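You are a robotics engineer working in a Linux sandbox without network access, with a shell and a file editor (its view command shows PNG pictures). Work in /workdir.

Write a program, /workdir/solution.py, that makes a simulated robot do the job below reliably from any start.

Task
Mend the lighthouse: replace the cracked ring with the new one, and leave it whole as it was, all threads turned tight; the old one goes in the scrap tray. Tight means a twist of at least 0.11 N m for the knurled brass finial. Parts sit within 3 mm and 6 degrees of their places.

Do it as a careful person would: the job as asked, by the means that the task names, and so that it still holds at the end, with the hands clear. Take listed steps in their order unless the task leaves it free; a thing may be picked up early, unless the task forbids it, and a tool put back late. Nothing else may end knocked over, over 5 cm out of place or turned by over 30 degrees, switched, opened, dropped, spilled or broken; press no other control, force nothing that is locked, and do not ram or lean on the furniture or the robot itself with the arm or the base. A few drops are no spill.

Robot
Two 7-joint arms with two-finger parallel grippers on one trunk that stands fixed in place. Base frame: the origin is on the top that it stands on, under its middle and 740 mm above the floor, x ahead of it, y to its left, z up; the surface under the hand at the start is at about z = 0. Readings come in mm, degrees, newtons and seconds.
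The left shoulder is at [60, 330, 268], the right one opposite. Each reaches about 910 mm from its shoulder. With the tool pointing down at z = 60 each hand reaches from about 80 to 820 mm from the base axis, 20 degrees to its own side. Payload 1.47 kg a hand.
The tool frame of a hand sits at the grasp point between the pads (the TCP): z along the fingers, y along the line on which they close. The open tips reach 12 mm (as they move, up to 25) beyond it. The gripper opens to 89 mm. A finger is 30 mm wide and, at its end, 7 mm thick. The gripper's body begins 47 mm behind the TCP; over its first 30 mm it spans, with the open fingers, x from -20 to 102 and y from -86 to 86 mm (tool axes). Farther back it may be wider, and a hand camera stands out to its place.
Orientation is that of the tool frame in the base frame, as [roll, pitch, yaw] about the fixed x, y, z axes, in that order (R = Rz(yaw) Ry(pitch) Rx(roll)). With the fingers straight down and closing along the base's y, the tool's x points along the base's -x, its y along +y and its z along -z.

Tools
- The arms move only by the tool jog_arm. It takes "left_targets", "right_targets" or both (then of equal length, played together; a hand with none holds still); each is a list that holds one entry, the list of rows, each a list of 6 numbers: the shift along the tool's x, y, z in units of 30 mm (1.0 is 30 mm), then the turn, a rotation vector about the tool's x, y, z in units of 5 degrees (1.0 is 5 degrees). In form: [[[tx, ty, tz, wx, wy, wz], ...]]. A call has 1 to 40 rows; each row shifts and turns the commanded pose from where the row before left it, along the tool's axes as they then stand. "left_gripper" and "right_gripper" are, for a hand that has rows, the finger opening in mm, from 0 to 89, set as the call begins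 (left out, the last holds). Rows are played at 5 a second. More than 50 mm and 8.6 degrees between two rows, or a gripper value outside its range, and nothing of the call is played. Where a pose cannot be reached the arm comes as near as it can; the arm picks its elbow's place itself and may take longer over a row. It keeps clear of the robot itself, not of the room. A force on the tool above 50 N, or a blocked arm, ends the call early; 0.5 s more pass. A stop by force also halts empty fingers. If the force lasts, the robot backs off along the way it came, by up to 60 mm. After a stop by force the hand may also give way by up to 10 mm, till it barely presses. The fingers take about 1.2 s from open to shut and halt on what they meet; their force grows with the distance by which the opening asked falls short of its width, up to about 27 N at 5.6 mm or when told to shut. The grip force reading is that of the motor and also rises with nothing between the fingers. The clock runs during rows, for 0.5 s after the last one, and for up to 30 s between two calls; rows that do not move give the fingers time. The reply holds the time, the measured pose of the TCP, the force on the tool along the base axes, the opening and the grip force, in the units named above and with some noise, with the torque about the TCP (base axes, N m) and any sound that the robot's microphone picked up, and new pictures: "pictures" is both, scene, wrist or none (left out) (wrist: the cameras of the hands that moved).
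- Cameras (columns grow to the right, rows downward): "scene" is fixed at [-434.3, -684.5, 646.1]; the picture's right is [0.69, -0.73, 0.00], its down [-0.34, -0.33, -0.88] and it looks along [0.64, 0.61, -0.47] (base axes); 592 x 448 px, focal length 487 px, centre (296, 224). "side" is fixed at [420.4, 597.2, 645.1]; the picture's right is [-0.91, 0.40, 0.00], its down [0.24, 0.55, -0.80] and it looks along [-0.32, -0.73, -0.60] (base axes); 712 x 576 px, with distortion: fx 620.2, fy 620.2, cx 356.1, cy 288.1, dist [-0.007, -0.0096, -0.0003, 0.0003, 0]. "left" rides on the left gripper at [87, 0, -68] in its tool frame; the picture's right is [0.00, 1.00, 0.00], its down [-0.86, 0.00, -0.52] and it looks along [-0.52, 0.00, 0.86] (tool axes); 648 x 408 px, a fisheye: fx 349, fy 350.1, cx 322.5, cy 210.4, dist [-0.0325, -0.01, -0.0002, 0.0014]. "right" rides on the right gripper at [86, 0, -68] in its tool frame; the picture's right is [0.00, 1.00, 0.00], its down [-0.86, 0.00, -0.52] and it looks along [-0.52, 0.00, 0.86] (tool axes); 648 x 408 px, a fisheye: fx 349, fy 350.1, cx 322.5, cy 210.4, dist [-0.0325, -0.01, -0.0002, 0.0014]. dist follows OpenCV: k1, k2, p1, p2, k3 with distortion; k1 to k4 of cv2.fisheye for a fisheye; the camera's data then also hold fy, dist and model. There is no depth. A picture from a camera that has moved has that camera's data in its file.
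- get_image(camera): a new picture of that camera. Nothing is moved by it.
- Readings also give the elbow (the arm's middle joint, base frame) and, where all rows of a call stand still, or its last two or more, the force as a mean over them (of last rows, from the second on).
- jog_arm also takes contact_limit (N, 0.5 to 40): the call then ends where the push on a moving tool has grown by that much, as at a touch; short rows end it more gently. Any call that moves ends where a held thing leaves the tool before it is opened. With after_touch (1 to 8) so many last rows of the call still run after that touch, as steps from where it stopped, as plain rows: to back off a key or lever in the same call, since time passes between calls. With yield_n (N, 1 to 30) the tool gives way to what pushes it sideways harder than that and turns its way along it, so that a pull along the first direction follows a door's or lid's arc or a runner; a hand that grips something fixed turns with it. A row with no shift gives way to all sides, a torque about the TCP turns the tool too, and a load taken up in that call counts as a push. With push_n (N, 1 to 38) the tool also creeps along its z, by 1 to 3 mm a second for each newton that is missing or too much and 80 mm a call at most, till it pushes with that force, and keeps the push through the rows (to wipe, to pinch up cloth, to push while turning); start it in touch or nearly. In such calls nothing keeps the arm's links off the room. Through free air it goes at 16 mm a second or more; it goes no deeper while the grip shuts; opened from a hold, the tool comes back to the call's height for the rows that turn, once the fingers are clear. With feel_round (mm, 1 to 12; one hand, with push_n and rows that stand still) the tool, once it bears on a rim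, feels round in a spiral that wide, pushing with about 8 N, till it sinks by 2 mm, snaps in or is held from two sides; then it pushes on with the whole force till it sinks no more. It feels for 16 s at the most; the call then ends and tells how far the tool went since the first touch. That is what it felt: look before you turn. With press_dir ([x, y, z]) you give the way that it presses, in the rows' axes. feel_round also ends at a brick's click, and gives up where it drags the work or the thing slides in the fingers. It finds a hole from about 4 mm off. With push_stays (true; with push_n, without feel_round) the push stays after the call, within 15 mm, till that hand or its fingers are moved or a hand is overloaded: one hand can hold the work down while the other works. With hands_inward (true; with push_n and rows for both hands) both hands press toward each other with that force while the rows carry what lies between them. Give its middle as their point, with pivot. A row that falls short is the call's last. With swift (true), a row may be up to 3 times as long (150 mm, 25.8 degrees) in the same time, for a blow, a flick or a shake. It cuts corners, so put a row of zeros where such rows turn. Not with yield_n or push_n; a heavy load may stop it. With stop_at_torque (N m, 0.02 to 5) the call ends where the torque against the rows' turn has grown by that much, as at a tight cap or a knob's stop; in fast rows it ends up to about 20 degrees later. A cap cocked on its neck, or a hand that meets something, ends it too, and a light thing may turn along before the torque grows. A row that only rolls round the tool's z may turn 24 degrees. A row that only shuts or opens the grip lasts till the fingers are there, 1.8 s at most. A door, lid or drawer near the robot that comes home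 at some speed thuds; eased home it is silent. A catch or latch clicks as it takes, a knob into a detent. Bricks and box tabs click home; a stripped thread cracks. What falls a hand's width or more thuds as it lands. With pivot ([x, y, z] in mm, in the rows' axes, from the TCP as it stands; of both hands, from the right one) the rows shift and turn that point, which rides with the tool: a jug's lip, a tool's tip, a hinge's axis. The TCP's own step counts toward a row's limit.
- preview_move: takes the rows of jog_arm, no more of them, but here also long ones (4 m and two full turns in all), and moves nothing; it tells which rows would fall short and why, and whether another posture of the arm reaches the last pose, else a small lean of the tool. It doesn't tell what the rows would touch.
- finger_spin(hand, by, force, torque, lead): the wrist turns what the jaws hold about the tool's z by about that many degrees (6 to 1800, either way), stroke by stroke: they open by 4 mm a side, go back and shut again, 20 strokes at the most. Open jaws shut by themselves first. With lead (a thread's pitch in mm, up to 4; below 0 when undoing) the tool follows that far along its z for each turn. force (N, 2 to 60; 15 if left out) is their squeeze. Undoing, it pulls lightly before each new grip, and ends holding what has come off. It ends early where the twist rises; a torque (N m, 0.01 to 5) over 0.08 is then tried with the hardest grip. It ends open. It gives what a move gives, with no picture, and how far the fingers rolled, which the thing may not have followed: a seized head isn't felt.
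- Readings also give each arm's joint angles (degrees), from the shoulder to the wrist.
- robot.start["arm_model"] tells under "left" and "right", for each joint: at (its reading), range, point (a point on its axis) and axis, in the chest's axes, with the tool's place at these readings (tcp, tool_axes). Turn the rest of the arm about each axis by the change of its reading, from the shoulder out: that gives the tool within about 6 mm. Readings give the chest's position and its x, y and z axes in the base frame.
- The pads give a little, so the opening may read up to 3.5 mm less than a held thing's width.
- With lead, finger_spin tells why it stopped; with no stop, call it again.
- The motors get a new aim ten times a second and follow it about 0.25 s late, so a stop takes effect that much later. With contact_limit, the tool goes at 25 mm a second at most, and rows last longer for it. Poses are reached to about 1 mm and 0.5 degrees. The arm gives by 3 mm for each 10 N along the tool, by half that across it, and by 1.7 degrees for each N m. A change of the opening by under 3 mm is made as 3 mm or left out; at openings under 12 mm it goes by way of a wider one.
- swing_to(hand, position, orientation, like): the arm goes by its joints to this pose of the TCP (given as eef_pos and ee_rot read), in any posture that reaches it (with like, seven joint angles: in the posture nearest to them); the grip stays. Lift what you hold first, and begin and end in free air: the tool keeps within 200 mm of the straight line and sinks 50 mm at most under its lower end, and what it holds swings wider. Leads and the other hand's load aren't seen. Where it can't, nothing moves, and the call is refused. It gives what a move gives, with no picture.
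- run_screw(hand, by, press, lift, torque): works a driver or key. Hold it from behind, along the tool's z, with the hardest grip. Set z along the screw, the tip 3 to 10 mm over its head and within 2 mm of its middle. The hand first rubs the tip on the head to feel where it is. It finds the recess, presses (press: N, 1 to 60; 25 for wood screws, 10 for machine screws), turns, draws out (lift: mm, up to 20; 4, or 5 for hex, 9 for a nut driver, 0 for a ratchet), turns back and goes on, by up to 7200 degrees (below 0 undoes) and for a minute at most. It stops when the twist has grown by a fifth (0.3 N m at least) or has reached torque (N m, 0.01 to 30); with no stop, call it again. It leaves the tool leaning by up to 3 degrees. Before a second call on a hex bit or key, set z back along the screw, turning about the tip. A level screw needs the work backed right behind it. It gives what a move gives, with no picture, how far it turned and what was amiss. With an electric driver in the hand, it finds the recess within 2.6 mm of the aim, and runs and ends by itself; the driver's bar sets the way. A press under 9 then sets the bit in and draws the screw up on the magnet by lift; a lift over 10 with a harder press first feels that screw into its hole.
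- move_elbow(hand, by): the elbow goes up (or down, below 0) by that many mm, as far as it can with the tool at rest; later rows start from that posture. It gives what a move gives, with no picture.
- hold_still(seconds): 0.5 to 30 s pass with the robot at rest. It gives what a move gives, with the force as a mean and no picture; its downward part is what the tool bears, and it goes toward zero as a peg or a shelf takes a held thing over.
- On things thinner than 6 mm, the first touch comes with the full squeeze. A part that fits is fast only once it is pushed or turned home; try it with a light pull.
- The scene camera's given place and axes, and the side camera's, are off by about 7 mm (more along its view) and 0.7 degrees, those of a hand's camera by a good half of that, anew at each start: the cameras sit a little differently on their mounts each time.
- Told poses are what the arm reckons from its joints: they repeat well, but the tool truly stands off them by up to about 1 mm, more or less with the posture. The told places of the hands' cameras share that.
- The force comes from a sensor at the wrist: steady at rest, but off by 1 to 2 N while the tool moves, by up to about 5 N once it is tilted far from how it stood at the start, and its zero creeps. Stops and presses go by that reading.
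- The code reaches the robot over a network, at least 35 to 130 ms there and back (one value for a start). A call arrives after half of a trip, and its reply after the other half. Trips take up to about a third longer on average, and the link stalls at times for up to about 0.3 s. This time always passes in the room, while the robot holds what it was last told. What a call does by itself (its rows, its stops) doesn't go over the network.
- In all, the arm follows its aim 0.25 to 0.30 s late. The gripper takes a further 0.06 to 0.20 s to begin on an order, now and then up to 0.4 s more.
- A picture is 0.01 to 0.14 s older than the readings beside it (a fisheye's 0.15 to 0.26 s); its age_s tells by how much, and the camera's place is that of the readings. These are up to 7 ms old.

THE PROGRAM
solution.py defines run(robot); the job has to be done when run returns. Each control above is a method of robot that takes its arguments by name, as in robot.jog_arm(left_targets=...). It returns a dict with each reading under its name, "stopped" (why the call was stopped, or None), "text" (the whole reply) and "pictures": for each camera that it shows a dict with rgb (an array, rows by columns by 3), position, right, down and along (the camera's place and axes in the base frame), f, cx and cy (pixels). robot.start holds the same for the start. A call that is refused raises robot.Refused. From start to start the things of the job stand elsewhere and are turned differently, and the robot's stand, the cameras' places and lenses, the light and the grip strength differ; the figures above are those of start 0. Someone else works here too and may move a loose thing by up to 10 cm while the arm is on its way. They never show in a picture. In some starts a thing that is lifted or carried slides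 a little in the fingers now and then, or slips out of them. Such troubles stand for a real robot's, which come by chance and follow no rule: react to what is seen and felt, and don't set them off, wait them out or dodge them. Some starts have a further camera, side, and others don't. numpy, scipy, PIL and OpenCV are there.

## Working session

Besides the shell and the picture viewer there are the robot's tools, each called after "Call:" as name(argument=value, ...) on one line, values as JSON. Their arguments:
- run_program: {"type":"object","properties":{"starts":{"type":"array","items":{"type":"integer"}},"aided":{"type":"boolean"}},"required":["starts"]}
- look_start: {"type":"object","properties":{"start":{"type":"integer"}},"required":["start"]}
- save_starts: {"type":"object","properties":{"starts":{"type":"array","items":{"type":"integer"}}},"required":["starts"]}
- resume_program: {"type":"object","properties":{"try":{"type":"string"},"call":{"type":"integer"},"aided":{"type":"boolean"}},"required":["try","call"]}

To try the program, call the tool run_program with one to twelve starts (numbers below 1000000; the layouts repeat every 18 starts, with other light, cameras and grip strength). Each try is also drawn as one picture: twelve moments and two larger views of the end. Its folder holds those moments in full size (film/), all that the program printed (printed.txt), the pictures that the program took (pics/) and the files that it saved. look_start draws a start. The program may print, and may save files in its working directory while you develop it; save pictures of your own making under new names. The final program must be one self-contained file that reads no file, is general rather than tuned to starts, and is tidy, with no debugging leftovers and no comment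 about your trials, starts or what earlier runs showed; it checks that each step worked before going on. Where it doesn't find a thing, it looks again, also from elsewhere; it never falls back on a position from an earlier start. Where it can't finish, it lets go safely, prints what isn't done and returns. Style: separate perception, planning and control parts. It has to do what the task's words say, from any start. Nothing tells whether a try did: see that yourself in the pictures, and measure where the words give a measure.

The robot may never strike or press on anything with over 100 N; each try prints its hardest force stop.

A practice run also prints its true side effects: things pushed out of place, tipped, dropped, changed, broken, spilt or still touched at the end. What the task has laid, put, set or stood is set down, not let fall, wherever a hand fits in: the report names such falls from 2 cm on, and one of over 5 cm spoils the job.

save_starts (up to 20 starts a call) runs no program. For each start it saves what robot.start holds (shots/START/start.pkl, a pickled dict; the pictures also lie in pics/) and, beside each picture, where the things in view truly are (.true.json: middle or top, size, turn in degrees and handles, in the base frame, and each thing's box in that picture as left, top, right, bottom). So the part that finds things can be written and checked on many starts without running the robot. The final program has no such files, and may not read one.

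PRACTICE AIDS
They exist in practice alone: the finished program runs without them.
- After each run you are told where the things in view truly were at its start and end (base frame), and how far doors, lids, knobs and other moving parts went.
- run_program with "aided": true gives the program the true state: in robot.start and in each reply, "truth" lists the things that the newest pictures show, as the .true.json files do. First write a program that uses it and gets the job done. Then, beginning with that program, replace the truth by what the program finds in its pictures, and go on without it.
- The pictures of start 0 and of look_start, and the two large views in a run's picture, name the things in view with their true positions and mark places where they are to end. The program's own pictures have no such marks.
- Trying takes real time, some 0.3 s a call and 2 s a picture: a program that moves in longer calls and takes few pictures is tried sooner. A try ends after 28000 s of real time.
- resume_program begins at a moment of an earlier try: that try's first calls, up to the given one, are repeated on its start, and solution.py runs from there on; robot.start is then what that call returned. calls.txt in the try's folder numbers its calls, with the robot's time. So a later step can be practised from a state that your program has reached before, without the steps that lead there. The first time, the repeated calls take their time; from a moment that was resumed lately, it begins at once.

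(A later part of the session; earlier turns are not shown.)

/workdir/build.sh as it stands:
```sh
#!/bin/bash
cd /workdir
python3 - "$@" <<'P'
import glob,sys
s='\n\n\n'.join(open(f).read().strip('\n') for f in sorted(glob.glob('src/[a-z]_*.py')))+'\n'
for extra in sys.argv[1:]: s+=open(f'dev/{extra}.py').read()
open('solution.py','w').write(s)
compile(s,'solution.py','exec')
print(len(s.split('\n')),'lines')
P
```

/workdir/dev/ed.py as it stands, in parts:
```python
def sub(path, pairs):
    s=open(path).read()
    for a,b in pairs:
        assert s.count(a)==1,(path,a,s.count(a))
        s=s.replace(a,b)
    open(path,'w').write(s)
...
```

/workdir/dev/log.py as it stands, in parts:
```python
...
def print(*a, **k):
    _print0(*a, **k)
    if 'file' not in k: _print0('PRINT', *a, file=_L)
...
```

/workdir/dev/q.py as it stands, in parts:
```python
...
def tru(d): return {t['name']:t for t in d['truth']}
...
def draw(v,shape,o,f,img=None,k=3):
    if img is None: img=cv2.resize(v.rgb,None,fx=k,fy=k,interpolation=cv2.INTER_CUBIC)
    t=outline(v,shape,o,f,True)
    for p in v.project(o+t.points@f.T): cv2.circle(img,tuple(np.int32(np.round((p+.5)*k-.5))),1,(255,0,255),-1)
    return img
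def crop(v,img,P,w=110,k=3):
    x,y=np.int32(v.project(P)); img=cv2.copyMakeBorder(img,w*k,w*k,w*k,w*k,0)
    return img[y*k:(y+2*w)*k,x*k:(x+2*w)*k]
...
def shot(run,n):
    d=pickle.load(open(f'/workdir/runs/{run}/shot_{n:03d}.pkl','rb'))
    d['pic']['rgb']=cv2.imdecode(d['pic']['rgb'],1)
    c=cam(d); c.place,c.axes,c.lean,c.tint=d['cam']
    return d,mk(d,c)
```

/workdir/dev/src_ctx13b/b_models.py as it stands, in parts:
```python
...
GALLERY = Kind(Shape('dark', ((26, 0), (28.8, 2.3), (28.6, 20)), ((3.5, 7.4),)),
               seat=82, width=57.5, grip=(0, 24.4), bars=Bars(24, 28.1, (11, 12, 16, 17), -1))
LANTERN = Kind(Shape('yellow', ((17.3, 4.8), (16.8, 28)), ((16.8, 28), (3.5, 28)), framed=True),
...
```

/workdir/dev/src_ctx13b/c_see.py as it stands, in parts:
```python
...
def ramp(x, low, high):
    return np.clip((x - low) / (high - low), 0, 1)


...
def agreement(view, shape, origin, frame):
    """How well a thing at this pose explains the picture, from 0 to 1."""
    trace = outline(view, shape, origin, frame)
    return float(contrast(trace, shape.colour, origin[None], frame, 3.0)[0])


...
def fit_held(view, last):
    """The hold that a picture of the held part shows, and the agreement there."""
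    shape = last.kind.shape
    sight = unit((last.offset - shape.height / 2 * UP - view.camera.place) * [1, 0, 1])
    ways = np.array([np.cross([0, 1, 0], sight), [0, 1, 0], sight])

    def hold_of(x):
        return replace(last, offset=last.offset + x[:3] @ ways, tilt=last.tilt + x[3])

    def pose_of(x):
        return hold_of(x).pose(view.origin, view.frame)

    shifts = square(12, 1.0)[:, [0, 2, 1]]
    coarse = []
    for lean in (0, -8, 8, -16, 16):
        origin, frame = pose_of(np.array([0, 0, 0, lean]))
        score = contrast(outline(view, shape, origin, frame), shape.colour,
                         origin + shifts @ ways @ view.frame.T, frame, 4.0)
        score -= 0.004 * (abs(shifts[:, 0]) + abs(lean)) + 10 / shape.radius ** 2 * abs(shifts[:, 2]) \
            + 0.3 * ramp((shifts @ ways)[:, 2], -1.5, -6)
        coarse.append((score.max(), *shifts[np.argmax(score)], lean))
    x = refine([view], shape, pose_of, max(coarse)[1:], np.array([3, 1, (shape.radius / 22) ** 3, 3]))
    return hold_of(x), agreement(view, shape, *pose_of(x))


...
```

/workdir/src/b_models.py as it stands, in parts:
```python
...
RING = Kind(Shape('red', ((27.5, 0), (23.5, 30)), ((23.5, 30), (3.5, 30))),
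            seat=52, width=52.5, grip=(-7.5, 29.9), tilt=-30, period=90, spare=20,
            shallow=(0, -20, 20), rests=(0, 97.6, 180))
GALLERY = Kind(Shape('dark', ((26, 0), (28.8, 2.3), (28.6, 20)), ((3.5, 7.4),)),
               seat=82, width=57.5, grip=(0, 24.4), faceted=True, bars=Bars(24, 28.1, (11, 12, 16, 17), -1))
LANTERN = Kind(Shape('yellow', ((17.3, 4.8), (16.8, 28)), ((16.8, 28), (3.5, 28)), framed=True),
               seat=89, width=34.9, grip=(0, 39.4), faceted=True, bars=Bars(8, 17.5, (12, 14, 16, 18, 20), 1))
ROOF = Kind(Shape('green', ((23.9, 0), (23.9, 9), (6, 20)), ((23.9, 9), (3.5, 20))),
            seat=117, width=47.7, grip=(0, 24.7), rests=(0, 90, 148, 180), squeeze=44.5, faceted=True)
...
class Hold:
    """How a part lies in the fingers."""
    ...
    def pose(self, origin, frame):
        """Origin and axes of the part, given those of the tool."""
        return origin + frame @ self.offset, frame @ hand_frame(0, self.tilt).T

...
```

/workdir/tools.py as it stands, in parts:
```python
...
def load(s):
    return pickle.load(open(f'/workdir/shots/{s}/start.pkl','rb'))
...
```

```bash
cd /workdir && python3 - <<'P'
import sys; sys.path.insert(0,'dev')
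from ed import sub
sub('src/b_models.py',[("seat=82, width=57.5, grip=(0, 24.4), faceted=True, bars=","seat=82, width=57.5, grip=(0, 24.4), bars=")])
P
./build.sh; cat dev/q75.py; cat dev/log.py; ls dev
```

```text
2089 lines
import glob,pickle,numpy as np,os,sys
NAME={'roof':('lighthouse roof',20),'lantern':('lighthouse lantern',28),'gallery':('railed gallery',20)}
def az(fr): 
    v=np.cross([0,0,1],fr[:,1]); return np.degrees(np.arctan2(v[1],v[0]))
wrap=lambda a,p=360:(a+p/2)%p-p/2
rows=[]
for d in sorted(glob.glob('runs/0[3-9]*_start*')):
    prev=None
    for f in sorted(glob.glob(d+'/shot_*.pkl')):
        try: s=pickle.load(open(f,'rb'))
        except Exception: continue
        T={t['name']:t for t in s['truth']}
        if s.get('part') in NAME and prev is not None and not prev.get('part') and 'take' in prev['tag']:
            n,h=NAME[s['part']]
            if n in T and abs(s['hold'][1])<1:
                o,fr=s['pose']; off=(np.array(T[n]['centre'])-[0,0,h/2]-o)@fr-s['hold'][0]
                rows.append((s['part'],d[5:],os.path.basename(f)[5:8],round(wrap(T[n]['yaw']-az(fr)-11.25,22.5),1),off.round(1),T[n].get('tilt'),s['opening']))
        prev=s
for p in NAME:
    r=[x for x in rows if x[0]==p]
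    for lo,hi in((0,2.5),(2.5,5),(5,8),(8,12)):
        q=[x for x in r if lo<=abs(x[3])<hi]; z=np.array([x[4][2] for x in q])
        if q: print(p,(lo,hi),len(q),'dz pct',np.percentile(z,[0,10,50,90,100]).round(1),'opening',np.median([x[6] for x in q]))
    print('  up:',[(x[1],x[2],float(x[3]),x[4].tolist(),x[5]) for x in r if x[4][2]<-1.7])
for p in NAME:
    print(p)
    for x in rows:
        if x[0]==p and (x[1].startswith(('073','074','075')) or abs(x[3])<1.3): print('   ',x[1],x[2],float(x[3]),x[4].tolist(),x[5],x[6])


# ---------------- dev logging ----------------
import pickle, sys, time, traceback
_L = open('log.txt', 'w', buffering=1); _S = {'n': 0, 'truth': {}, 'job': None}
np.set_printoptions(suppress=True, precision=1, linewidth=200)
_TN = {'red': ('new ring', 'cracked ring'), 'dark': ('railed gallery',), 'green': ('lighthouse roof',), 'blue': ('lighthouse rock',), 'grey': ('mayak scrap',)}
def _log(*a): print(*a, file=_L)
def _who(k=2): return '<'.join(f.name for f in traceback.extract_stack()[::-1][k:k + 4] if not f.name.startswith('_') and f.name not in ('attempt', 'do', 'run'))
def _true(shape, near):
    names = _TN.get(shape.colour) or (('lighthouse lantern',) if shape.framed else ('knurled brass finial',))
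    out = []
    for n in names:
        t = _S['truth'].get(n)
        if t:
            p = np.array(t.get('centre', t.get('top')), float)
            p[2] = 0 if shape.colour in ('blue', 'grey') else p[2] - shape.height / 2
            out.append((np.linalg.norm(p - near), p, t))
    return min(out, key=lambda o: o[0])[1:] if out else (None, None)
class _Robot:
    def __init__(s, r): s._r = r; s.start = r.start; s.Refused = r.Refused; s.n = 0
    def __getattr__(s, name):
        f = getattr(s._r, name)
        def call(**k):
            r = f(**k); s.n += 1
            if name == 'get_image':
                _S['truth'] = {t['name']: t for t in r.get('truth') or []}; _S['pic'] = r['pictures'][k['camera']]
            elif name == 'preview_move':
                if 'fall short' in r['text']: _log(s.n, '  preview no:', r['text'].replace('\n', ' ')[:150])
            elif name != 'hold_still' or 'look' not in _who():
                h = 'left' if 'left_targets' in k else 'right' if 'right_targets' in k else k.get('hand', _S.get('h')); _S['h'] = h
                extra = [l for l in r['text'].split('\n') if not l.startswith(('left', 'right', 'chest', 't:', 'truth'))]
                _log(s.n, r['t'], h[0], _who(), r[h + '_eef_pos'], r[h + '_ee_rot'], 'F', r[h + '_contact_force'], 'T', r[h + '_ft_torque'][2], 'op', r[h + '_opening'], r[h + '_finger_force'], 'J', np.int32(r[h + '_joint angles']).tolist(), 'E', np.int32(np.array(r[h + '_elbow'])[:2] - SHOULDERS[h][:2]).tolist(), (r['stopped'] or '')[:70], *[e[:110] for e in extra if 'leant' in e or ('hardest' in e and e != _S.get('hp') and not _S.update(hp=e)) or 'sound' in e or 'thud' in e or 'hear' in e or 'micro' in e])
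            return r
        return call
_look0 = Arm.look
def _look(self):
    v = _look0(self); c = self.camera
    pic = dict(_S['pic']); pic['rgb'] = cv2.imencode('.png', v.rgb)[1]
    pickle.dump(dict(pic=pic, pose=(v.origin, v.told_frame), opening=self.opening, truth=list(_S['truth'].values()), tag=_who(), side=self.side, cam=(c.place, c.axes, c.lean, c.tint), part=self.part and self.part.name, hold=self.part and (self.hold.offset, self.hold.tilt)), open(f"shot_{_S['n']:03d}.pkl", 'wb'))
    _log('PIC', _S['n'], _who()); _S['n'] += 1
    return v
Arm.look = _look
_fu0, _fh0, _wy0 = fit_resting, fit_held, window_yaw
def fit_resting(view, shape, near, *a, **k):
    s = _fu0(view, shape, near, *a, **k)
    if 'calibrate' not in _who() and ('search' not in _who() or s.score > 0.5):
        p, t = _true(shape, s.place)
        _log('   fit', shape.colour, s.place, f'{s.score:.2f} moved {gap(s.place, near):.1f}' + (f' lean {s.lean} to {s.yaw:.0f}' if s.lean else ''), '' if p is None else f"err {s.place - p} tilt {t.get('tilt')} yaw {t.get('yaw')}")
    return s
def fit_held(view, last):
    h, s = _fh0(view, last); shape = last.kind.shape
    o = h.pose(view.origin, view.frame)[0]; p, t = _true(shape, o)
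    _log('   held', shape.colour, h.offset, f'{h.tilt:.1f} score {s:.2f} change', h.offset - last.offset, '' if p is None else f"err {(o - p) @ view.frame} tilt {t.get('tilt')} yaw {t.get('yaw')}")
    return h, s
_fs0 = fit_slid
def fit_slid(view, last):
    h, s = _fs0(view, last); shape = last.kind.shape
    o = h.pose(view.origin, view.frame)[0]; p, t = _true(shape, o)
    _log('   held', shape.colour, h.offset, f'{h.tilt:.1f} score {s:.2f} change', h.offset - last.offset, '' if p is None else f"err {(o - p) @ view.frame} tilt {t.get('tilt')} yaw {t.get('yaw')}")
    return h, s
def window_yaw(votes):
    y = _wy0(votes); _log('   windows', y, votes.max().round(3), votes[abs(wrap(np.arange(90) - np.argmax(votes), 90)) > 15].max().round(3)); return y
_fr0 = fit_on_rod
def fit_on_rod(view, shape, foot, lowest):
    s = _fr0(view, shape, foot, lowest); p, t = _true(shape, s.place)
    _log('   onrod', shape.colour, s.place, f'{s.score:.2f}', '' if p is None else f"err {s.place - p} tilt {t.get('tilt')} yaw {t.get('yaw')}")
    return s
_ch0 = Planner.choose
def _choose(self, options, most=np.inf):
    t = time.process_time(); o = _ch0(self, options, most)
    _log('   plan', _who(), len(options), f'{time.process_time() - t:.1f}s', o and [f'{v.arm.side[0]} {v.place[:2].round()} roll {v.goal.az - v.arm.bearing(v.place):.0f} tilt {v.goal.tilt:.0f} sw {v.sweep} c {v.cost:.1f}+{self.posture_cost(v, self.scene.room()):.1f}' for v in o[0]], o and o[1])
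    return o
Planner.choose = _choose
RESUME = None
_steps0 = Job.steps
class _P(pickle.Pickler):
    def persistent_id(s, o):
        if isinstance(o, _Robot): return 'robot'
        if isinstance(o, type) and globals().get(o.__name__) is o: return o.__name__
        if isinstance(o, (Kind, Shape)): return next((n for n in ('RING', 'GALLERY', 'LANTERN', 'ROOF', 'FINIAL', 'SEA', 'TRAY') if globals()[n] is o), None) or next(n + '.shape' for n in ('RING', 'GALLERY', 'LANTERN', 'ROOF', 'FINIAL') if globals()[n].shape is o)
        if isinstance(o, dict) and 'text' in o: return 'reply'
def _steps(self):
    first = 0
    if RESUME:
        u = pickle.Unpickler(open(f'/workdir/runs/{RESUME[0]}/state_{RESUME[1]:02d}.pkl', 'rb'))
        u.persistent_load = lambda k, r=self.arms[0].robot: r if k == "robot" else r.start if k == 'reply' else eval(k)
        self.__dict__.update(u.load()); self.planner = Planner(self.scene, self.arms, self.can_do); first = RESUME[1]
    for k, step in list(enumerate(_steps0(self)))[first:]:
        _log('STEP', k, step[0].__name__, *[getattr(a, 'name', a) for a in step[1:]], 'after call', self.arms[0].robot.n)
        _P(open(f'state_{k:02d}.pkl', 'wb')).dump({a: b for a, b in self.__dict__.items() if a not in ('planner', 'robot')})
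        yield step
Job.steps = _steps
_run0, _print0 = run, print
def print(*a, **k):
    _print0(*a, **k)
    if 'file' not in k: _print0('PRINT', *a, file=_L)
def run(robot):
    t = time.time(); r = _Robot(robot)
    if RESUME: r.start = dict(robot.hold_still(seconds=0.5), pictures={h: robot.get_image(camera=h)['pictures'][h] for h in SHOULDERS}, arm_model=pickle.load(open('/workdir/shots/0/start.pkl', 'rb'))['arm_model'])
    try: _run0(r)
    finally: print('calls', r.n, 'pics', _S['n'], 'real', round(time.time() - t))
bars.pkl
barsW.pkl
base.py
cam3.pkl
col.py
drop.py
e1.py
e10.py
e11.py
e12.py
e13.py
e14.py
e2.py
e20.py
e21.py
e222.py
e222b.py
e222c.py
e222d.py
e222e.py
e241.py
e254.py
e3.py
e30.py
e4.py
e40.py
e5.py
e6.py
e7.py
e8.py
e9.py
e_flip.py
e_slip.py
e_text.py
ed.py
etw.py
final_v1.py
final_v2.py
final_v3.py
final_v4.py
final_v5.py
final_v6.py
grips.pkl
grips.png
heldall.pkl
heldfin.pkl
inj.py
k1.py
k2.py
k3.py
k4.py
k4_a.pkl
k4_b.pkl
k5.py
k6.py
k7.py
k8.py
log.py
m3.npy
moves.py
p1.py
p2.py
p3.py
p4.py
p5.py
p6.py
q.py
q1.py
q10.py
q11.py
q2.py
q20.py
q21.py
q22.py
q3.py
q30.py
q31.py
q32.py
q33.py
q4.py
q40.py
q41.py
q42.py
q43.py
q44.py
q45.py
q46.py
q47.py
q48.py
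q49.py
q5.py
q50.py
q51.py
q52.py
q53.py
q54.py
q55.py
q56.py
q57.py
q6.py
q60.py
q61.py
q62.py
q63.py
q64.py
q65.py
q66.py
q67.py
q7.py
q70.py
q71.py
q72.py
q73.py
q74.py
q75.py
q8.py
q9.py
src_ctx10
src_ctx11
src_ctx12
src_ctx13
src_ctx13b
src_ctx4
src_ctx5
src_ctx7a
src_ctx7b
src_ctx8a
src_ctx8b
src_ctx9a
src_ctx9b
stray.py
sum.py
tints.pkl
turn.py
un.py
v260.png
verify.py
x0.py
yaws.py
yaws2.py
```

```bash
cd /workdir && grep -l fit_held dev/q*.py; cat dev/q.py dev/un.py; nproc; python3 dev/q75.py 2>&1 | head -20
```

```text
dev/q3.py
dev/q30.py
dev/q32.py
dev/q45.py
dev/q47.py
dev/q52.py
import sys,time; sys.path.insert(0,'/workdir')
import glob
for f in sorted(glob.glob('/workdir/src/[a-c]_*.py')): exec(open(f).read())
from tools import shots, truth, sheet, load
np.set_printoptions(suppress=True,precision=2,linewidth=200)
def cam(d): return Camera(d['pic'],*d['pose'])
def mk(d,c=None): return View(d['pic']['rgb'],c or cam(d),*d['pose'],d['opening'])
def tru(d): return {t['name']:t for t in d['truth']}
NAMES={'new ring':RING,'cracked ring':RING,'railed gallery':GALLERY,'lighthouse lantern':LANTERN,'lighthouse roof':ROOF,'knurled brass finial':FINIAL}
def draw(v,shape,o,f,img=None,k=3):
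    if img is None: img=cv2.resize(v.rgb,None,fx=k,fy=k,interpolation=cv2.INTER_CUBIC)
    t=outline(v,shape,o,f,True)
    for p in v.project(o+t.points@f.T): cv2.circle(img,tuple(np.int32(np.round((p+.5)*k-.5))),1,(255,0,255),-1)
    return img
def crop(v,img,P,w=110,k=3):
    x,y=np.int32(v.project(P)); img=cv2.copyMakeBorder(img,w*k,w*k,w*k,w*k,0)
    return img[y*k:(y+2*w)*k,x*k:(x+2*w)*k]
def paint(v):
    out=np.zeros(v.rgb.shape,np.float32)
    for c,col in dict(red=(255,0,0),yellow=(255,255,0),green=(0,255,0),blue=(0,80,255),dark=(200,0,255),grey=(0,160,160)).items(): out+=v.mask(c)[...,None]*col
    out+=v.table()[...,None]*[150,150,130]
    out+=(1-v.clear)[...,None]*[60,30,30]
    return np.uint8(np.clip(out,0,255))
import pickle
def shot(run,n):
    d=pickle.load(open(f'/workdir/runs/{run}/shot_{n:03d}.pkl','rb'))
    d['pic']['rgb']=cv2.imdecode(d['pic']['rgb'],1)
    c=cam(d); c.place,c.axes,c.lean,c.tint=d['cam']
    return d,mk(d,c)
exec(open('/workdir/dev/q.py').read())
import json
_s0=load(8)
_c0={h:Camera(_s0['pictures'][h],np.array(_s0[h+'_eef_pos']),Rotation.from_euler('xyz',_s0[h+'_ee_rot'],degrees=True).as_matrix()) for h in('left','right')}
class Run:
    """pictures of an unaided run with reconstructed tool poses"""
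    def __init__(s,run):
        s.D=f'/workdir/runs/{run}/pics/'; s.cams={}
        s.ns=sorted((int(f.split('/')[-1][:3]),f.split('_')[-1][:-4]) for f in glob.glob(s.D+'*.png') if f.endswith(('left.png','right.png')))
        s.ns=[x for x in s.ns if x[0]>0]; s.side=dict(s.ns)
    def view(s,n,op=89):
        h=s.side[n]; j=json.load(open(s.D+f'{n:03d}_{h}.json')); j['rgb']=cv2.imread(s.D+f'{n:03d}_{h}.png')[:,:,::-1].copy()
        A=np.array([j[k] for k in('right','down','along')]); fr=Rotation.from_matrix(np.linalg.solve(A,_c0[h].told_axes)).as_matrix()
        o=np.array(j['position'])-fr@_c0[h].told_place
        if h not in s.cams: s.cams[h]=Camera(j,o,fr)
        return View(j['rgb'],s.cams[h],o,fr,op)
2
roof (0, 2.5) 39 dz pct [-0.6 -0.3  0.   0.5  4.5] opening 47.2
roof (2.5, 5) 11 dz pct [-0.5 -0.3 -0.1  0.4  0.6] opening 47.5
roof (5, 8) 41 dz pct [-0.5 -0.3  0.1  0.6  0.9] opening 47.6
roof (8, 12) 42 dz pct [-0.5 -0.3  0.   0.5  1.1] opening 48.0
  up: []
lantern (0, 2.5) 26 dz pct [-0.6 -0.2  0.2  2.   4.2] opening 34.4
lantern (2.5, 5) 29 dz pct [-0.5 -0.4  0.   0.8  2. ] opening 34.6
lantern (5, 8) 25 dz pct [-0.8 -0.4  0.   0.3  0.5] opening 34.8
lantern (8, 12) 52 dz pct [-0.6 -0.4  0.   0.5  1.1] opening 34.8
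  up: []
gallery (0, 2.5) 34 dz pct [-4.8 -0.2  0.2  0.9  2.1] opening 58.0
gallery (2.5, 5) 20 dz pct [-0.4 -0.3  0.2  1.   1.3] opening 57.6
gallery (5, 8) 42 dz pct [-0.4 -0.1  0.2  0.6  1. ] opening 57.6
gallery (8, 12) 38 dz pct [-1.  -0.3  0.2  0.6  1.6] opening 58.0
  up: [('073_start254', '020', 0.2, [0.4, 0.2, -2.5], 0), ('073_start254', '033', 0.8, [-0.9, -0.0, -4.8], 0)]
roof
    030_start133 012 -0.3 [-0.3, 0.0, -0.3] 0 47.3
    031_start139 049 1.2 [0.6, -0.3, -0.4] 0 47.3
    033_start147 013 -0.8 [-0.2, -0.1, 0.4] 0 47.1
    033_start149 071 0.0 [0.6, -0.0, 1.1] 0 47.2
```

```bash
cd /workdir && cat > dev/q76.py <<'P'
exec(open('/workdir/dev/q.py').read())
import os,re,inspect
src=open('/workdir/src/c_see.py').read()
body=src[src.index('def fit_held'):src.index('def fit_slid')]
V={'base':fit_held}
for name,(a,b) in {'soft':("0.3 * ramp((shifts @ ways)[:, 2], -1.5, -6)","0.1 * ramp((shifts @ ways)[:, 2], -1.5, -6)"),
                   'none':("0.3 * ramp((shifts @ ways)[:, 2], -1.5, -6)","0")}.items():
    g=dict(globals()); exec(body.replace(a,b),g); V[name]=g['fit_held']
N={'roof':('lighthouse roof',ROOF),'lantern':('lighthouse lantern',LANTERN),'gallery':('railed gallery',GALLERY)}
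out=[]
for d in sorted(glob.glob('/workdir/runs/0[5-7]*_start*')):
    for f in sorted(glob.glob(d+'/shot_*.pkl')):
        try: s=pickle.load(open(f,'rb'))
        except Exception: continue
        if s.get('part')!='gallery': continue
        T=tru(s); n,k=N[s['part']]
        if n not in T: continue
        s,v=shot(os.path.basename(d),int(f[-7:-4]))
        last=Hold(k,*s['hold']); true=np.array(T[n]['centre'])
        row=[]
        for name,fn in V.items():
            h,sc=fn(v,last); o,fr=h.pose(v.origin,v.frame)
            row.append((np.linalg.norm(o+fr[:,2]*k.shape.height/2-true),h.tilt,sc))
        out.append(row)
        if max(r[0] for r in row)>2 or np.ptp([r[1] for r in row])>1: print(d[-12:],f[-7:-4],T[n].get('tilt'),np.array(row).round(1).tolist(),flush=True)
out=np.array(out); print(len(out)); print(np.percentile(out[:,:,0],[50,90,99,100],axis=0))
P
time python3 dev/q76.py
```

```text
073_start252 047 0 [[16.5, 8.0, 0.7], [16.5, 8.0, 0.7], [16.5, 8.0, 0.7]]
073_start252 048 8 [[15.9, 8.4, 0.8], [15.9, 8.4, 0.8], [15.9, 8.4, 0.8]]
073_start252 049 9 [[14.1, 10.0, 0.7], [14.1, 10.0, 0.7], [14.1, 10.0, 0.7]]
073_start252 050 13 [[13.9, 8.5, 0.7], [13.9, 8.5, 0.7], [12.5, 8.6, 0.7]]
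073_start254 033 0 [[5.5, 5.4, 0.7], [5.5, 5.4, 0.7], [0.5, -0.0, 0.8]]
073_start254 034 6 [[13.5, 10.4, 0.7], [13.5, 10.4, 0.7], [0.6, -0.1, 0.9]]
073_start254 035 11 [[14.0, 9.6, 0.8], [14.0, 9.6, 0.8], [14.0, 9.6, 0.8]]
073_start254 036 10 [[13.5, 9.7, 0.8], [13.5, 9.7, 0.8], [13.5, 9.7, 0.8]]
073_start254 037 11 [[16.1, 6.5, 0.8], [15.9, 6.7, 0.8], [15.0, 7.4, 0.8]]
42
[[ 0.92  0.91  0.85]
 [14.02 14.02 13.98]
 [16.34 16.26 16.24]
 [16.49 16.49 16.49]]
real	0m8.065s
user	0m7.825s
sys	0m0.232s
```

```bash
cd /workdir && cat > dev/q77.py <<'P'
exec(open('/workdir/dev/q.py').read())
import os
src=open('/workdir/src/c_see.py').read()
body=src[src.index('def fit_held'):src.index('def fit_slid')]
V={'base':fit_held}
for name,(a,b) in {'none':("0.3 * ramp((shifts @ ways)[:, 2], -1.5, -6)","0")}.items():
    g=dict(globals()); exec(body.replace(a,b),g); V[name]=g['fit_held']
N={'roof':('lighthouse roof',ROOF),'lantern':('lighthouse lantern',LANTERN),'gallery':('railed gallery',GALLERY),'new ring':('new ring',RING),'cracked ring':('cracked ring',RING)}
out={}
for d in sorted(glob.glob('/workdir/runs/0[3-7]*_start*')):
    for f in sorted(glob.glob(d+'/shot_*.pkl')):
        try: s=pickle.load(open(f,'rb'))
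        except Exception: continue
        if s.get('part') not in N: continue
        T=tru(s); n,k=N[s['part']]
        if n not in T: continue
        try: s,v=shot(os.path.basename(d),int(f[-7:-4]))
        except Exception as e: continue
        last=Hold(k,*s['hold']); true=np.array(T[n]['centre'])
        row=[]
        for name,fn in V.items():
            h,sc=fn(v,last); o,fr=h.pose(v.origin,v.frame)
            row.append((np.linalg.norm(o+fr[:,2]*k.shape.height/2-true),h.tilt,sc))
        out.setdefault(n,[]).append(row)
        if abs(row[0][0]-row[1][0])>0.7: print(n,d[-12:],f[-7:-4],T[n].get('tilt'),np.array(row).round(1).tolist(),flush=True)
for n,o in out.items():
    o=np.array(o); print(n,len(o)); print(np.percentile(o[:,:,0],[50,90,99,100],axis=0).T)
P
time python3 dev/q77.py
```

```text
new ring 030_start139 032 98 [[3.0, 7.4, 0.4], [5.1, -1.4, 0.7]]
new ring 030_start139 033 110 [[1.4, -1.5, 0.4], [5.3, -1.1, 0.7]]
railed gallery 073_start252 050 13 [[13.9, 8.5, 0.7], [12.5, 8.6, 0.7]]
railed gallery 073_start254 033 0 [[5.5, 5.4, 0.7], [0.5, -0.0, 0.8]]
railed gallery 073_start254 034 6 [[13.5, 10.4, 0.7], [0.6, -0.1, 0.9]]
railed gallery 073_start254 037 11 [[16.1, 6.5, 0.8], [15.0, 7.4, 0.8]]
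lighthouse roof 138
[[0.61 0.98 1.52 1.7 ]
 [0.61 0.98 1.52 1.7 ]]
lighthouse lantern 135
[[0.75 1.2  3.   3.39]
 [0.75 1.2  3.   3.39]]
railed gallery 144
[[ 0.85  1.49 16.01 16.49]
 [ 0.84  1.41 15.51 16.49]]
cracked ring 87
[[0.77 1.23 3.39 3.97]
 [0.77 1.23 3.39 3.97]]
new ring 120
[[ 0.86  3.29  8.24 10.36]
 [ 0.86  3.7   8.24 10.36]]
real	1m20.880s
user	1m19.842s
sys	0m0.828s
```

```bash
cd /workdir && cat > dev/q78.py <<'P'
exec(open('/workdir/dev/q.py').read())
s,v=shot('073_start252',47); T=tru(s)['railed gallery']; print(T, s['hold'], s['opening'])
last=Hold(GALLERY,*s['hold']); true=np.array(T['centre'])-[0,0,10]
off=(true-v.origin)@v.frame; print('true offset',off)
ht=replace(last,offset=off); print('agreement at truth',agreement(v,GALLERY.shape,*ht.pose(v.origin,v.frame)))
h,sc=fit_held(v,last); print(h.offset,h.tilt,sc)
h2,sc=fit_held(v,ht); print(h2.offset,h2.tilt,sc)
a=draw(v,GALLERY.shape,*ht.pose(v.origin,v.frame)); b=draw(v,GALLERY.shape,*h.pose(v.origin,v.frame))
cv2.imwrite('/workdir/dev/v252.png',np.hstack([crop(v,a,true+[0,0,10]),crop(v,b,true+[0,0,10])])[:,:,::-1])
P
python3 dev/q78.py
```

```text
{'name': 'railed gallery', 'centre': [140.0, -151.0, 187.0], 'size': [58.0, 58.0, 20.0], 'yaw': -90.0, 'tilt': 0, 'foot_top_z': [177.0, 197.0]} (array([ 0.04, -0.07, 25.48]), np.float64(0.2962846136908162)) 57.6
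true offset [ 0.16  0.25 18.3 ]
agreement at truth 0.8115686178207397
[-6.71 -0.16 32.5 ] 8.00278474454925 0.7459328174591064
[ 0.27 -0.08 18.35] 0.5287896303291578 0.8089737296104431
```

```bash
cd /workdir && sed -i "s#runs/0\[3-7\]\*_start\*#runs/0[0-2]*_start*#" dev/q77.py && time python3 dev/q77.py; cat dev/q52.py | head -40
```

```text
railed gallery 027_start117 017 0 [[1.3, 0.7, 0.7], [9.0, -9.4, 0.7]]
lighthouse roof 101
[[0.72 1.54 3.99 4.29]
 [0.72 1.54 3.99 4.29]]
lighthouse lantern 95
[[0.86 1.57 3.51 3.76]
 [0.86 1.57 3.51 3.76]]
railed gallery 103
[[1.02 1.7  4.27 4.35]
 [1.02 1.72 4.35 8.97]]
cracked ring 60
[[0.92 1.63 3.29 4.65]
 [0.92 1.63 3.29 4.65]]
new ring 83
[[0.86 1.56 4.21 4.3 ]
 [0.86 1.56 4.21 4.3 ]]
exec(open('/workdir/dev/q.py').read())
rows=pickle.load(open('dev/heldfin.pkl','rb'))
for run,n,tag,t in rows:
    if (t.get('tilt') or 0)<=12: continue
    d,v=shot(run,n); last=Hold(FINIAL,np.array(d['hold'][0]),d['hold'][1]); o=[]
    for f in (lambda v,l:(l,0),fit_held,fit_slid):
        h,s=f(v,last); p,fr=h.pose(v.origin,v.frame)
        o.append(f"{((p+11*fr[:,2]-t['centre'])@v.frame).round(1)} {np.degrees(np.arccos(fr[2,2])):.0f} s{s:.2f}")
    print(run,n,t['tilt'],*o,sep=' | ')
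real	1m0.093s
user	0m57.003s
sys	0m0.926s
```

```bash
cd /workdir && ./build.sh && awk 'length>120' solution.py | wc -l; grep -n "open(\|pickle\|truth\|import " solution.py; python3 -m pyflakes solution.py 2>&1 | head; cp solution.py dev/final_v7.py; rm -rf dev/src_ctx14; cp -r src dev/src_ctx14
```

```text
2089 lines
0
6:import heapq
7:from contextlib import contextmanager, suppress
8:from dataclasses import dataclass, replace
9:from itertools import product
11:import cv2
12:import numpy as np
13:from scipy.optimize import least_squares
14:from scipy.spatial.transform import Rotation
python3.13: No module named pyflakes
```

Call:
run_program(starts=[273,274,275,276,277,278,279,280,281,282,283,284])

```text
start 273: the program ran to its end; ended at 767 s after 399 calls; force stops 0; side effects: none; picture: runs/074_start273/film.png
truly, at the start (base frame, mm): new ring middle [198.0, 76.0, 15.0], turned -116.0 degrees; railed gallery middle [240.0, -50.0, 92.0], turned -90.0 degrees; lighthouse lantern middle [240.0, -50.0, 103.0], turned -90.0 degrees; lighthouse roof middle [240.0, -50.0, 127.0], turned -90.0 degrees; knurled brass finial middle [240.0, -50.0, 148.0], turned -90.0 degrees; cracked ring middle [240.0, -50.0, 67.0], turned -90.0 degrees; mayak scrap top [194.0, 274.0, 4.0], turned -105.0 degrees; leaflet middle [468.0, -180.0, 133.0], turned -99.0 degrees; scrap tray middle [194.0, 274.0, 13.0], turned -105.0 degrees; lighthouse rock middle [240.0, -50.0, 73.0], turned -90.0 degrees
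truly, at the end (base frame, mm): new ring middle [240.0, -50.0, 67.0], turned 180.0 degrees; railed gallery middle [241.0, -50.0, 92.0], turned -90.0 degrees; lighthouse lantern middle [240.0, -50.0, 103.0], turned -90.0 degrees; lighthouse roof middle [240.0, -50.0, 127.0], turned -95.0 degrees; knurled brass finial middle [240.0, -50.0, 148.0], turned 77.0 degrees; cracked ring middle [194.0, 273.0, 19.0], turned -101.0 degrees; mayak scrap top [194.0, 274.0, 4.0], turned -105.0 degrees; leaflet middle [468.0, -180.0, 133.0], turned -99.0 degrees; glue bottle middle [645.0, 350.0, 60.0], turned -90.0 degrees
Trying again: the roof has left the fingers.
The finial bore a twist of 0.15 N m.
The lighthouse is mended.

start 274: the program ran to its end; ended at 738 s after 383 calls; force stops 0; side effects: none; picture: runs/074_start274/film.png
truly, at the start (base frame, mm): new ring middle [293.0, 54.0, 15.0], turned -179.0 degrees; railed gallery middle [240.0, -50.0, 92.0], turned -90.0 degrees; lighthouse lantern middle [240.0, -50.0, 103.0], turned -90.0 degrees; lighthouse roof middle [240.0, -50.0, 127.0], turned -90.0 degrees; knurled brass finial middle [240.0, -50.0, 148.0], turned -90.0 degrees; cracked ring middle [240.0, -50.0, 67.0], turned -90.0 degrees; mayak scrap top [154.0, 159.0, 4.0], turned -113.0 degrees; leaflet middle [508.0, -346.0, 133.0], turned -77.0 degrees; lighthouse rock middle [240.0, -50.0, 73.0], turned -90.0 degrees; scrap tray middle [154.0, 159.0, 13.0], turned -113.0 degrees
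truly, at the end (base frame, mm): new ring middle [240.0, -51.0, 67.0], turned 90.0 degrees; railed gallery middle [240.0, -51.0, 92.0], turned -91.0 degrees; lighthouse lantern middle [240.0, -50.0, 103.0], turned -90.0 degrees; lighthouse roof middle [240.0, -51.0, 127.0], turned -90.0 degrees; knurled brass finial middle [240.0, -50.0, 148.0], turned -97.0 degrees; cracked ring middle [155.0, 158.0, 19.0], turned -175.0 degrees; mayak scrap top [154.0, 159.0, 4.0], turned -113.0 degrees; leaflet middle [508.0, -346.0, 133.0], turned -77.0 degrees; glue bottle middle [645.0, 350.0, 60.0], turned -90.0 degrees
The finial bore a twist of 0.15 N m.
The lighthouse is mended.

start 275: the program ran to its end; ended at 718 s after 369 calls; force stops 0; side effects: none; picture: runs/074_start275/film.png
truly, at the start (base frame, mm): new ring middle [246.0, 26.0, 15.0], turned 131.0 degrees; railed gallery middle [190.0, -100.0, 92.0], turned -90.0 degrees; lighthouse lantern middle [190.0, -100.0, 103.0], turned -90.0 degrees; lighthouse roof middle [190.0, -100.0, 127.0], turned -90.0 degrees; knurled brass finial middle [190.0, -100.0, 148.0], turned -90.0 degrees; cracked ring middle [190.0, -100.0, 67.0], turned -90.0 degrees; mayak scrap top [206.0, 245.0, 4.0], turned -118.0 degrees; leaflet middle [467.0, -394.0, 133.0], turned -90.0 degrees; scrap tray middle [206.0, 245.0, 13.0], turned -118.0 degrees; lighthouse rock middle [190.0, -100.0, 73.0], turned -90.0 degrees; glue bottle middle [595.0, 300.0, 60.0], turned -90.0 degrees
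truly, at the end (base frame, mm): new ring middle [190.0, -101.0, 67.0], turned 90.0 degrees; railed gallery middle [190.0, -101.0, 92.0], turned -87.0 degrees; lighthouse lantern middle [190.0, -101.0, 103.0], turned -91.0 degrees; lighthouse roof middle [190.0, -101.0, 127.0], turned -90.0 degrees; knurled brass finial middle [190.0, -100.0, 148.0], turned -96.0 degrees; cracked ring middle [206.0, 244.0, 19.0], turned 180.0 degrees; mayak scrap top [206.0, 245.0, 4.0], turned -118.0 degrees; leaflet middle [467.0, -394.0, 133.0], turned -90.0 degrees; glue bottle middle [595.0, 300.0, 60.0], turned -90.0 degrees; paint pot middle [585.0, 400.0, 26.0], turned -60.0 degrees
The finial bore a twist of 0.15 N m.
The lighthouse is mended.

start 276: the program ran to its end; ended at 860 s after 427 calls; force stops 0; side effects: none; picture: runs/074_start276/film.png
truly, at the start (base frame, mm): new ring middle [270.0, 378.0, 15.0], turned 126.0 degrees; railed gallery middle [240.0, 250.0, 92.0], turned -90.0 degrees; lighthouse lantern middle [240.0, 250.0, 103.0], turned -90.0 degrees; lighthouse roof middle [240.0, 250.0, 127.0], turned -90.0 degrees; knurled brass finial middle [240.0, 250.0, 148.0], turned -90.0 degrees; cracked ring middle [240.0, 250.0, 67.0], turned -90.0 degrees; mayak scrap top [210.0, 540.0, 4.0], turned -85.0 degrees; leaflet middle [467.0, -3.0, 133.0], turned -78.0 degrees; lighthouse rock middle [240.0, 250.0, 73.0], turned -90.0 degrees; scrap tray middle [210.0, 540.0, 13.0], turned -85.0 degrees
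truly, at the end (base frame, mm): new ring middle [241.0, 249.0, 67.0], turned 180.0 degrees; railed gallery middle [241.0, 250.0, 92.0], turned -90.0 degrees; lighthouse lantern middle [240.0, 249.0, 103.0], turned -91.0 degrees; lighthouse roof middle [241.0, 250.0, 127.0], turned -90.0 degrees; knurled brass finial middle [240.0, 250.0, 148.0], turned -94.0 degrees; cracked ring middle [209.0, 541.0, 19.0], turned 19.0 degrees; mayak scrap top [210.0, 540.0, 4.0], turned -85.0 degrees; scrap tray middle [210.0, 540.0, 13.0], turned -85.0 degrees
Trying again: the lantern is not where it was.
The finial bore a twist of 0.15 N m.
The lighthouse is mended.

start 277: the program ran to its end; ended at 776 s after 401 calls; force stops 0; side effects: none; picture: runs/074_start277/film.png
truly, at the start (base frame, mm): new ring middle [232.0, 6.0, 15.0], turned -165.0 degrees; railed gallery middle [140.0, -50.0, 92.0], turned -90.0 degrees; lighthouse lantern middle [140.0, -50.0, 103.0], turned -90.0 degrees; lighthouse roof middle [140.0, -50.0, 127.0], turned -90.0 degrees; knurled brass finial middle [140.0, -50.0, 148.0], turned -90.0 degrees; cracked ring middle [140.0, -50.0, 67.0], turned -90.0 degrees; mayak scrap top [101.0, 191.0, 4.0], turned -96.0 degrees; leaflet middle [461.0, -195.0, 133.0], turned -94.0 degrees
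truly, at the end (base frame, mm): new ring middle [140.0, -50.0, 67.0], turned -180.0 degrees; railed gallery middle [141.0, -51.0, 92.0], turned -93.0 degrees; lighthouse lantern middle [141.0, -50.0, 103.0], turned -89.0 degrees; lighthouse roof middle [141.0, -50.0, 127.0], turned -90.0 degrees; knurled brass finial middle [140.0, -50.0, 148.0], turned 79.0 degrees; cracked ring middle [101.0, 191.0, 19.0], turned -124.0 degrees; mayak scrap top [101.0, 191.0, 4.0], turned -96.0 degrees; leaflet middle [461.0, -195.0, 133.0], turned -94.0 degrees; glue bottle middle [545.0, 350.0, 60.0], turned -90.0 degrees; paint pot middle [535.0, 450.0, 26.0], turned -60.0 degrees
Trying again: the lantern is not where it was.
The finial bore a twist of 0.15 N m.
The lighthouse is mended.

start 278: the program ran to its end; ended at 959 s after 493 calls; force stops 0; side effects: none; picture: runs/074_start278/film.png
truly, at the start (base frame, mm): new ring middle [184.0, 237.0, 15.0], turned -43.0 degrees; railed gallery middle [240.0, 150.0, 92.0], turned -90.0 degrees; lighthouse lantern middle [240.0, 150.0, 103.0], turned -90.0 degrees; lighthouse roof middle [240.0, 150.0, 127.0], turned -90.0 degrees; knurled brass finial middle [240.0, 150.0, 148.0], turned -90.0 degrees; cracked ring middle [240.0, 150.0, 67.0], turned -90.0 degrees; mayak scrap top [175.0, 476.0, 4.0], turned -85.0 degrees; leaflet middle [534.0, -88.0, 133.0], turned -98.0 degrees; lighthouse rock middle [240.0, 150.0, 73.0], turned -90.0 degrees; scrap tray middle [175.0, 476.0, 13.0], turned -85.0 degrees
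truly, at the end (base frame, mm): new ring middle [241.0, 149.0, 67.0], turned 89.0 degrees; railed gallery middle [241.0, 150.0, 92.0], turned -94.0 degrees; lighthouse lantern middle [240.0, 149.0, 103.0], turned -90.0 degrees; lighthouse roof middle [240.0, 149.0, 127.0], turned -90.0 degrees; knurled brass finial middle [240.0, 149.0, 148.0], turned 77.0 degrees; cracked ring middle [175.0, 475.0, 19.0], turned -5.0 degrees; mayak scrap top [175.0, 476.0, 4.0], turned -85.0 degrees; leaflet middle [534.0, -88.0, 133.0], turned -98.0 degrees
The finial bore a twist of 0.15 N m.
The lighthouse is mended.

start 279: the program ran to its end; ended at 765 s after 391 calls; force stops 0; side effects: none; picture: runs/074_start279/film.png
truly, at the start (base frame, mm): new ring middle [124.0, 21.0, 15.0], turned 125.0 degrees; railed gallery middle [190.0, -100.0, 92.0], turned -90.0 degrees; lighthouse lantern middle [190.0, -100.0, 103.0], turned -90.0 degrees; lighthouse roof middle [190.0, -100.0, 127.0], turned -90.0 degrees; knurled brass finial middle [190.0, -100.0, 148.0], turned -90.0 degrees; cracked ring middle [190.0, -100.0, 67.0], turned -90.0 degrees; mayak scrap top [250.0, 236.0, 4.0], turned -119.0 degrees; leaflet middle [456.0, -409.0, 133.0], turned -104.0 degrees; lighthouse rock middle [190.0, -100.0, 73.0], turned -90.0 degrees; scrap tray middle [250.0, 236.0, 13.0], turned -119.0 degrees
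truly, at the end (base frame, mm): new ring middle [190.0, -100.0, 67.0], turned -180.0 degrees; railed gallery middle [191.0, -100.0, 92.0], turned -90.0 degrees; lighthouse lantern middle [191.0, -100.0, 103.0], turned -90.0 degrees; lighthouse roof middle [190.0, -100.0, 127.0], turned -91.0 degrees; knurled brass finial middle [190.0, -99.0, 148.0], turned 82.0 degrees; cracked ring middle [250.0, 236.0, 19.0], turned -140.0 degrees; mayak scrap top [250.0, 236.0, 4.0], turned -119.0 degrees; leaflet middle [456.0, -409.0, 133.0], turned -104.0 degrees; glue bottle middle [595.0, 300.0, 60.0], turned -90.0 degrees; paint pot middle [585.0, 400.0, 26.0], turned -60.0 degrees; scrap tray middle [250.0, 236.0, 13.0], turned -119.0 degrees
The finial bore a twist of 0.15 N m.
The lighthouse is mended.

start 280: the program ran to its end; ended at 739 s after 393 calls; force stops 0; side effects: none; picture: runs/074_start280/film.png
truly, at the start (base frame, mm): new ring middle [244.0, 142.0, 15.0], turned 5.0 degrees; railed gallery middle [290.0, 276.0, 92.0], turned 45.0 degrees; lighthouse lantern middle [290.0, 276.0, 103.0], turned 45.0 degrees; lighthouse roof middle [290.0, 276.0, 127.0], turned 45.0 degrees; knurled brass finial middle [290.0, 276.0, 148.0], turned 45.0 degrees; cracked ring middle [290.0, 276.0, 67.0], turned 45.0 degrees; mayak scrap top [70.0, 156.0, 4.0], turned 27.0 degrees; leaflet middle [381.0, 675.0, 133.0], turned 60.0 degrees; lighthouse rock middle [290.0, 276.0, 73.0], turned 45.0 degrees
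truly, at the end (base frame, mm): new ring middle [290.0, 275.0, 67.0], turned 44.0 degrees; railed gallery middle [290.0, 275.0, 92.0], turned 44.0 degrees; lighthouse lantern middle [290.0, 275.0, 103.0], turned 44.0 degrees; lighthouse roof middle [290.0, 275.0, 127.0], turned 44.0 degrees; knurled brass finial middle [290.0, 275.0, 148.0], turned -144.0 degrees; cracked ring middle [70.0, 156.0, 19.0], turned 95.0 degrees; mayak scrap top [70.0, 156.0, 4.0], turned 27.0 degrees; leaflet middle [381.0, 675.0, 133.0], turned 60.0 degrees
The finial bore a twist of 0.15 N m.
The lighthouse is mended.

start 281: the program ran to its end; ended at 784 s after 445 calls; force stops 0; side effects: none; picture: runs/074_start281/film.png
truly, at the start (base frame, mm): new ring middle [267.0, 54.0, 15.0], turned 136.0 degrees; railed gallery middle [240.0, -50.0, 92.0], turned -90.0 degrees; lighthouse lantern middle [240.0, -50.0, 103.0], turned -90.0 degrees; lighthouse roof middle [240.0, -50.0, 127.0], turned -90.0 degrees; knurled brass finial middle [240.0, -50.0, 148.0], turned -90.0 degrees; cracked ring middle [240.0, -50.0, 67.0], turned -90.0 degrees; mayak scrap top [134.0, 123.0, 4.0], turned -108.0 degrees; leaflet middle [471.0, -277.0, 133.0], turned -99.0 degrees; lighthouse rock middle [240.0, -50.0, 73.0], turned -90.0 degrees; scrap tray middle [134.0, 123.0, 13.0], turned -108.0 degrees; glue bottle middle [645.0, 350.0, 60.0], turned -90.0 degrees
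truly, at the end (base frame, mm): new ring middle [241.0, -50.0, 67.0], turned 87.0 degrees; railed gallery middle [240.0, -50.0, 92.0], turned -90.0 degrees; lighthouse lantern middle [240.0, -49.0, 103.0], turned -88.0 degrees; lighthouse roof middle [240.0, -51.0, 127.0], turned -90.0 degrees; knurled brass finial middle [240.0, -50.0, 148.0], turned 83.0 degrees; cracked ring middle [134.0, 123.0, 19.0], turned -166.0 degrees; mayak scrap top [134.0, 123.0, 4.0], turned -108.0 degrees; leaflet middle [471.0, -277.0, 133.0], turned -99.0 degrees; glue bottle middle [645.0, 350.0, 60.0], turned -90.0 degrees
Trying again: the lantern has left the fingers.
Trying again: the new ring has left the fingers.
The finial bore a twist of 0.15 N m.
The lighthouse is mended.

start 282: the program ran to its end; ended at 715 s after 374 calls; force stops 0; side effects: none; picture: runs/074_start282/film.png
truly, at the start (base frame, mm): new ring middle [142.0, 13.0, 15.0], turned -152.0 degrees; railed gallery middle [190.0, -100.0, 92.0], turned -90.0 degrees; lighthouse lantern middle [190.0, -100.0, 103.0], turned -90.0 degrees; lighthouse roof middle [190.0, -100.0, 127.0], turned -90.0 degrees; knurled brass finial middle [190.0, -100.0, 148.0], turned -90.0 degrees; cracked ring middle [190.0, -100.0, 67.0], turned -90.0 degrees; mayak scrap top [288.0, 227.0, 4.0], turned -96.0 degrees; leaflet middle [513.0, -259.0, 133.0], turned -79.0 degrees; lighthouse rock middle [190.0, -100.0, 73.0], turned -90.0 degrees; scrap tray middle [288.0, 227.0, 13.0], turned -96.0 degrees
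truly, at the end (base frame, mm): new ring middle [191.0, -100.0, 67.0], turned -179.0 degrees; railed gallery middle [191.0, -100.0, 92.0], turned -89.0 degrees; lighthouse lantern middle [190.0, -100.0, 103.0], turned -90.0 degrees; lighthouse roof middle [190.0, -100.0, 127.0], turned -90.0 degrees; knurled brass finial middle [190.0, -100.0, 148.0], turned 54.0 degrees; cracked ring middle [287.0, 226.0, 19.0], turned -125.0 degrees; mayak scrap top [288.0, 227.0, 4.0], turned -96.0 degrees; leaflet middle [513.0, -259.0, 133.0], turned -79.0 degrees; glue bottle middle [595.0, 300.0, 60.0], turned -90.0 degrees; paint pot middle [585.0, 400.0, 26.0], turned -60.0 degrees; scrap tray middle [288.0, 227.0, 13.0], turned -96.0 degrees
Trying again: the roof has left the fingers.
The finial bore a twist of 0.15 N m.
The lighthouse is mended.

start 283: the program ran to its end; ended at 725 s after 380 calls; force stops 0; side effects: none; picture: runs/074_start283/film.png
truly, at the start (base frame, mm): new ring middle [106.0, 68.0, 15.0], turned -168.0 degrees; railed gallery middle [190.0, -50.0, 92.0], turned -90.0 degrees; lighthouse lantern middle [190.0, -50.0, 103.0], turned -90.0 degrees; lighthouse roof middle [190.0, -50.0, 127.0], turned -90.0 degrees; knurled brass finial middle [190.0, -50.0, 148.0], turned -90.0 degrees; cracked ring middle [190.0, -50.0, 67.0], turned -90.0 degrees; mayak scrap top [266.0, 168.0, 4.0], turned -59.0 degrees; leaflet middle [491.0, -230.0, 133.0], turned -108.0 degrees; scrap tray middle [266.0, 168.0, 13.0], turned -59.0 degrees; lighthouse rock middle [190.0, -50.0, 73.0], turned -90.0 degrees; glue bottle middle [595.0, 350.0, 60.0], turned -90.0 degrees
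truly, at the end (base frame, mm): new ring middle [190.0, -51.0, 67.0], turned -91.0 degrees; railed gallery middle [190.0, -51.0, 92.0], turned -92.0 degrees; lighthouse lantern middle [190.0, -50.0, 103.0], turned -90.0 degrees; lighthouse roof middle [190.0, -50.0, 127.0], turned -91.0 degrees; knurled brass finial middle [190.0, -50.0, 148.0], turned 73.0 degrees; cracked ring middle [265.0, 168.0, 19.0], turned -106.0 degrees; mayak scrap top [266.0, 168.0, 4.0], turned -59.0 degrees; leaflet middle [491.0, -230.0, 133.0], turned -108.0 degrees; glue bottle middle [595.0, 350.0, 60.0], turned -90.0 degrees; paint pot middle [585.0, 450.0, 26.0], turned -60.0 degrees
The finial bore a twist of 0.15 N m.
The lighthouse is mended.

start 284: the program ran to its end; ended at 1075 s after 793 calls; force stops 0; side effects: none; picture: runs/074_start284/film.png
truly, at the start (base frame, mm): new ring middle [126.0, 61.0, 15.0], turned -158.0 degrees; railed gallery middle [190.0, -100.0, 92.0], turned -90.0 degrees; lighthouse lantern middle [190.0, -100.0, 103.0], turned -90.0 degrees; lighthouse roof middle [190.0, -100.0, 127.0], turned -90.0 degrees; knurled brass finial middle [190.0, -100.0, 148.0], turned -90.0 degrees; cracked ring middle [190.0, -100.0, 67.0], turned -90.0 degrees; mayak scrap top [317.0, 170.0, 4.0], turned -53.0 degrees; leaflet middle [490.0, -311.0, 133.0], turned -108.0 degrees; glue bottle middle [595.0, 300.0, 60.0], turned -90.0 degrees; scrap tray middle [317.0, 170.0, 13.0], turned -53.0 degrees; lighthouse rock middle [190.0, -100.0, 73.0], turned -90.0 degrees
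truly, at the end (base frame, mm): new ring middle [191.0, -99.0, 67.0], turned -180.0 degrees; railed gallery middle [190.0, -100.0, 92.0], turned -90.0 degrees; lighthouse lantern middle [190.0, -100.0, 103.0], turned -90.0 degrees; lighthouse roof middle [191.0, -100.0, 127.0], turned -90.0 degrees; knurled brass finial middle [406.0, -46.0, -8.0], turned 72.0 degrees; cracked ring middle [317.0, 170.0, 19.0], turned -109.0 degrees; mayak scrap top [317.0, 170.0, 4.0], turned -53.0 degrees; leaflet middle [490.0, -311.0, 133.0], turned -108.0 degrees; glue bottle middle [595.0, 300.0, 60.0], turned -90.0 degrees; paint pot middle [585.0, 400.0, 26.0], turned -60.0 degrees; scrap tray middle [317.0, 170.0, 13.0], turned -53.0 degrees
Trying again: the finial has left the fingers.
Trying again: the finial is nowhere to be seen.
Trying again: the finial is nowhere to be seen.
Trying again: the finial is nowhere to be seen.
Trying again: the finial is nowhere to be seen.
Trying again: the finial is nowhere to be seen.
Trying again: the finial is nowhere to be seen.
Trying again: the finial is nowhere to be seen.
Trying again: the finial is nowhere to be seen.
Trying again: the finial is nowhere to be seen.
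Trying again: the finial is nowhere to be seen.
Trying again: the finial is nowhere to be seen.
Giving up: a step failed too often.
Not done: the finial is not on the lighthouse; the finial has not been tightened.
```

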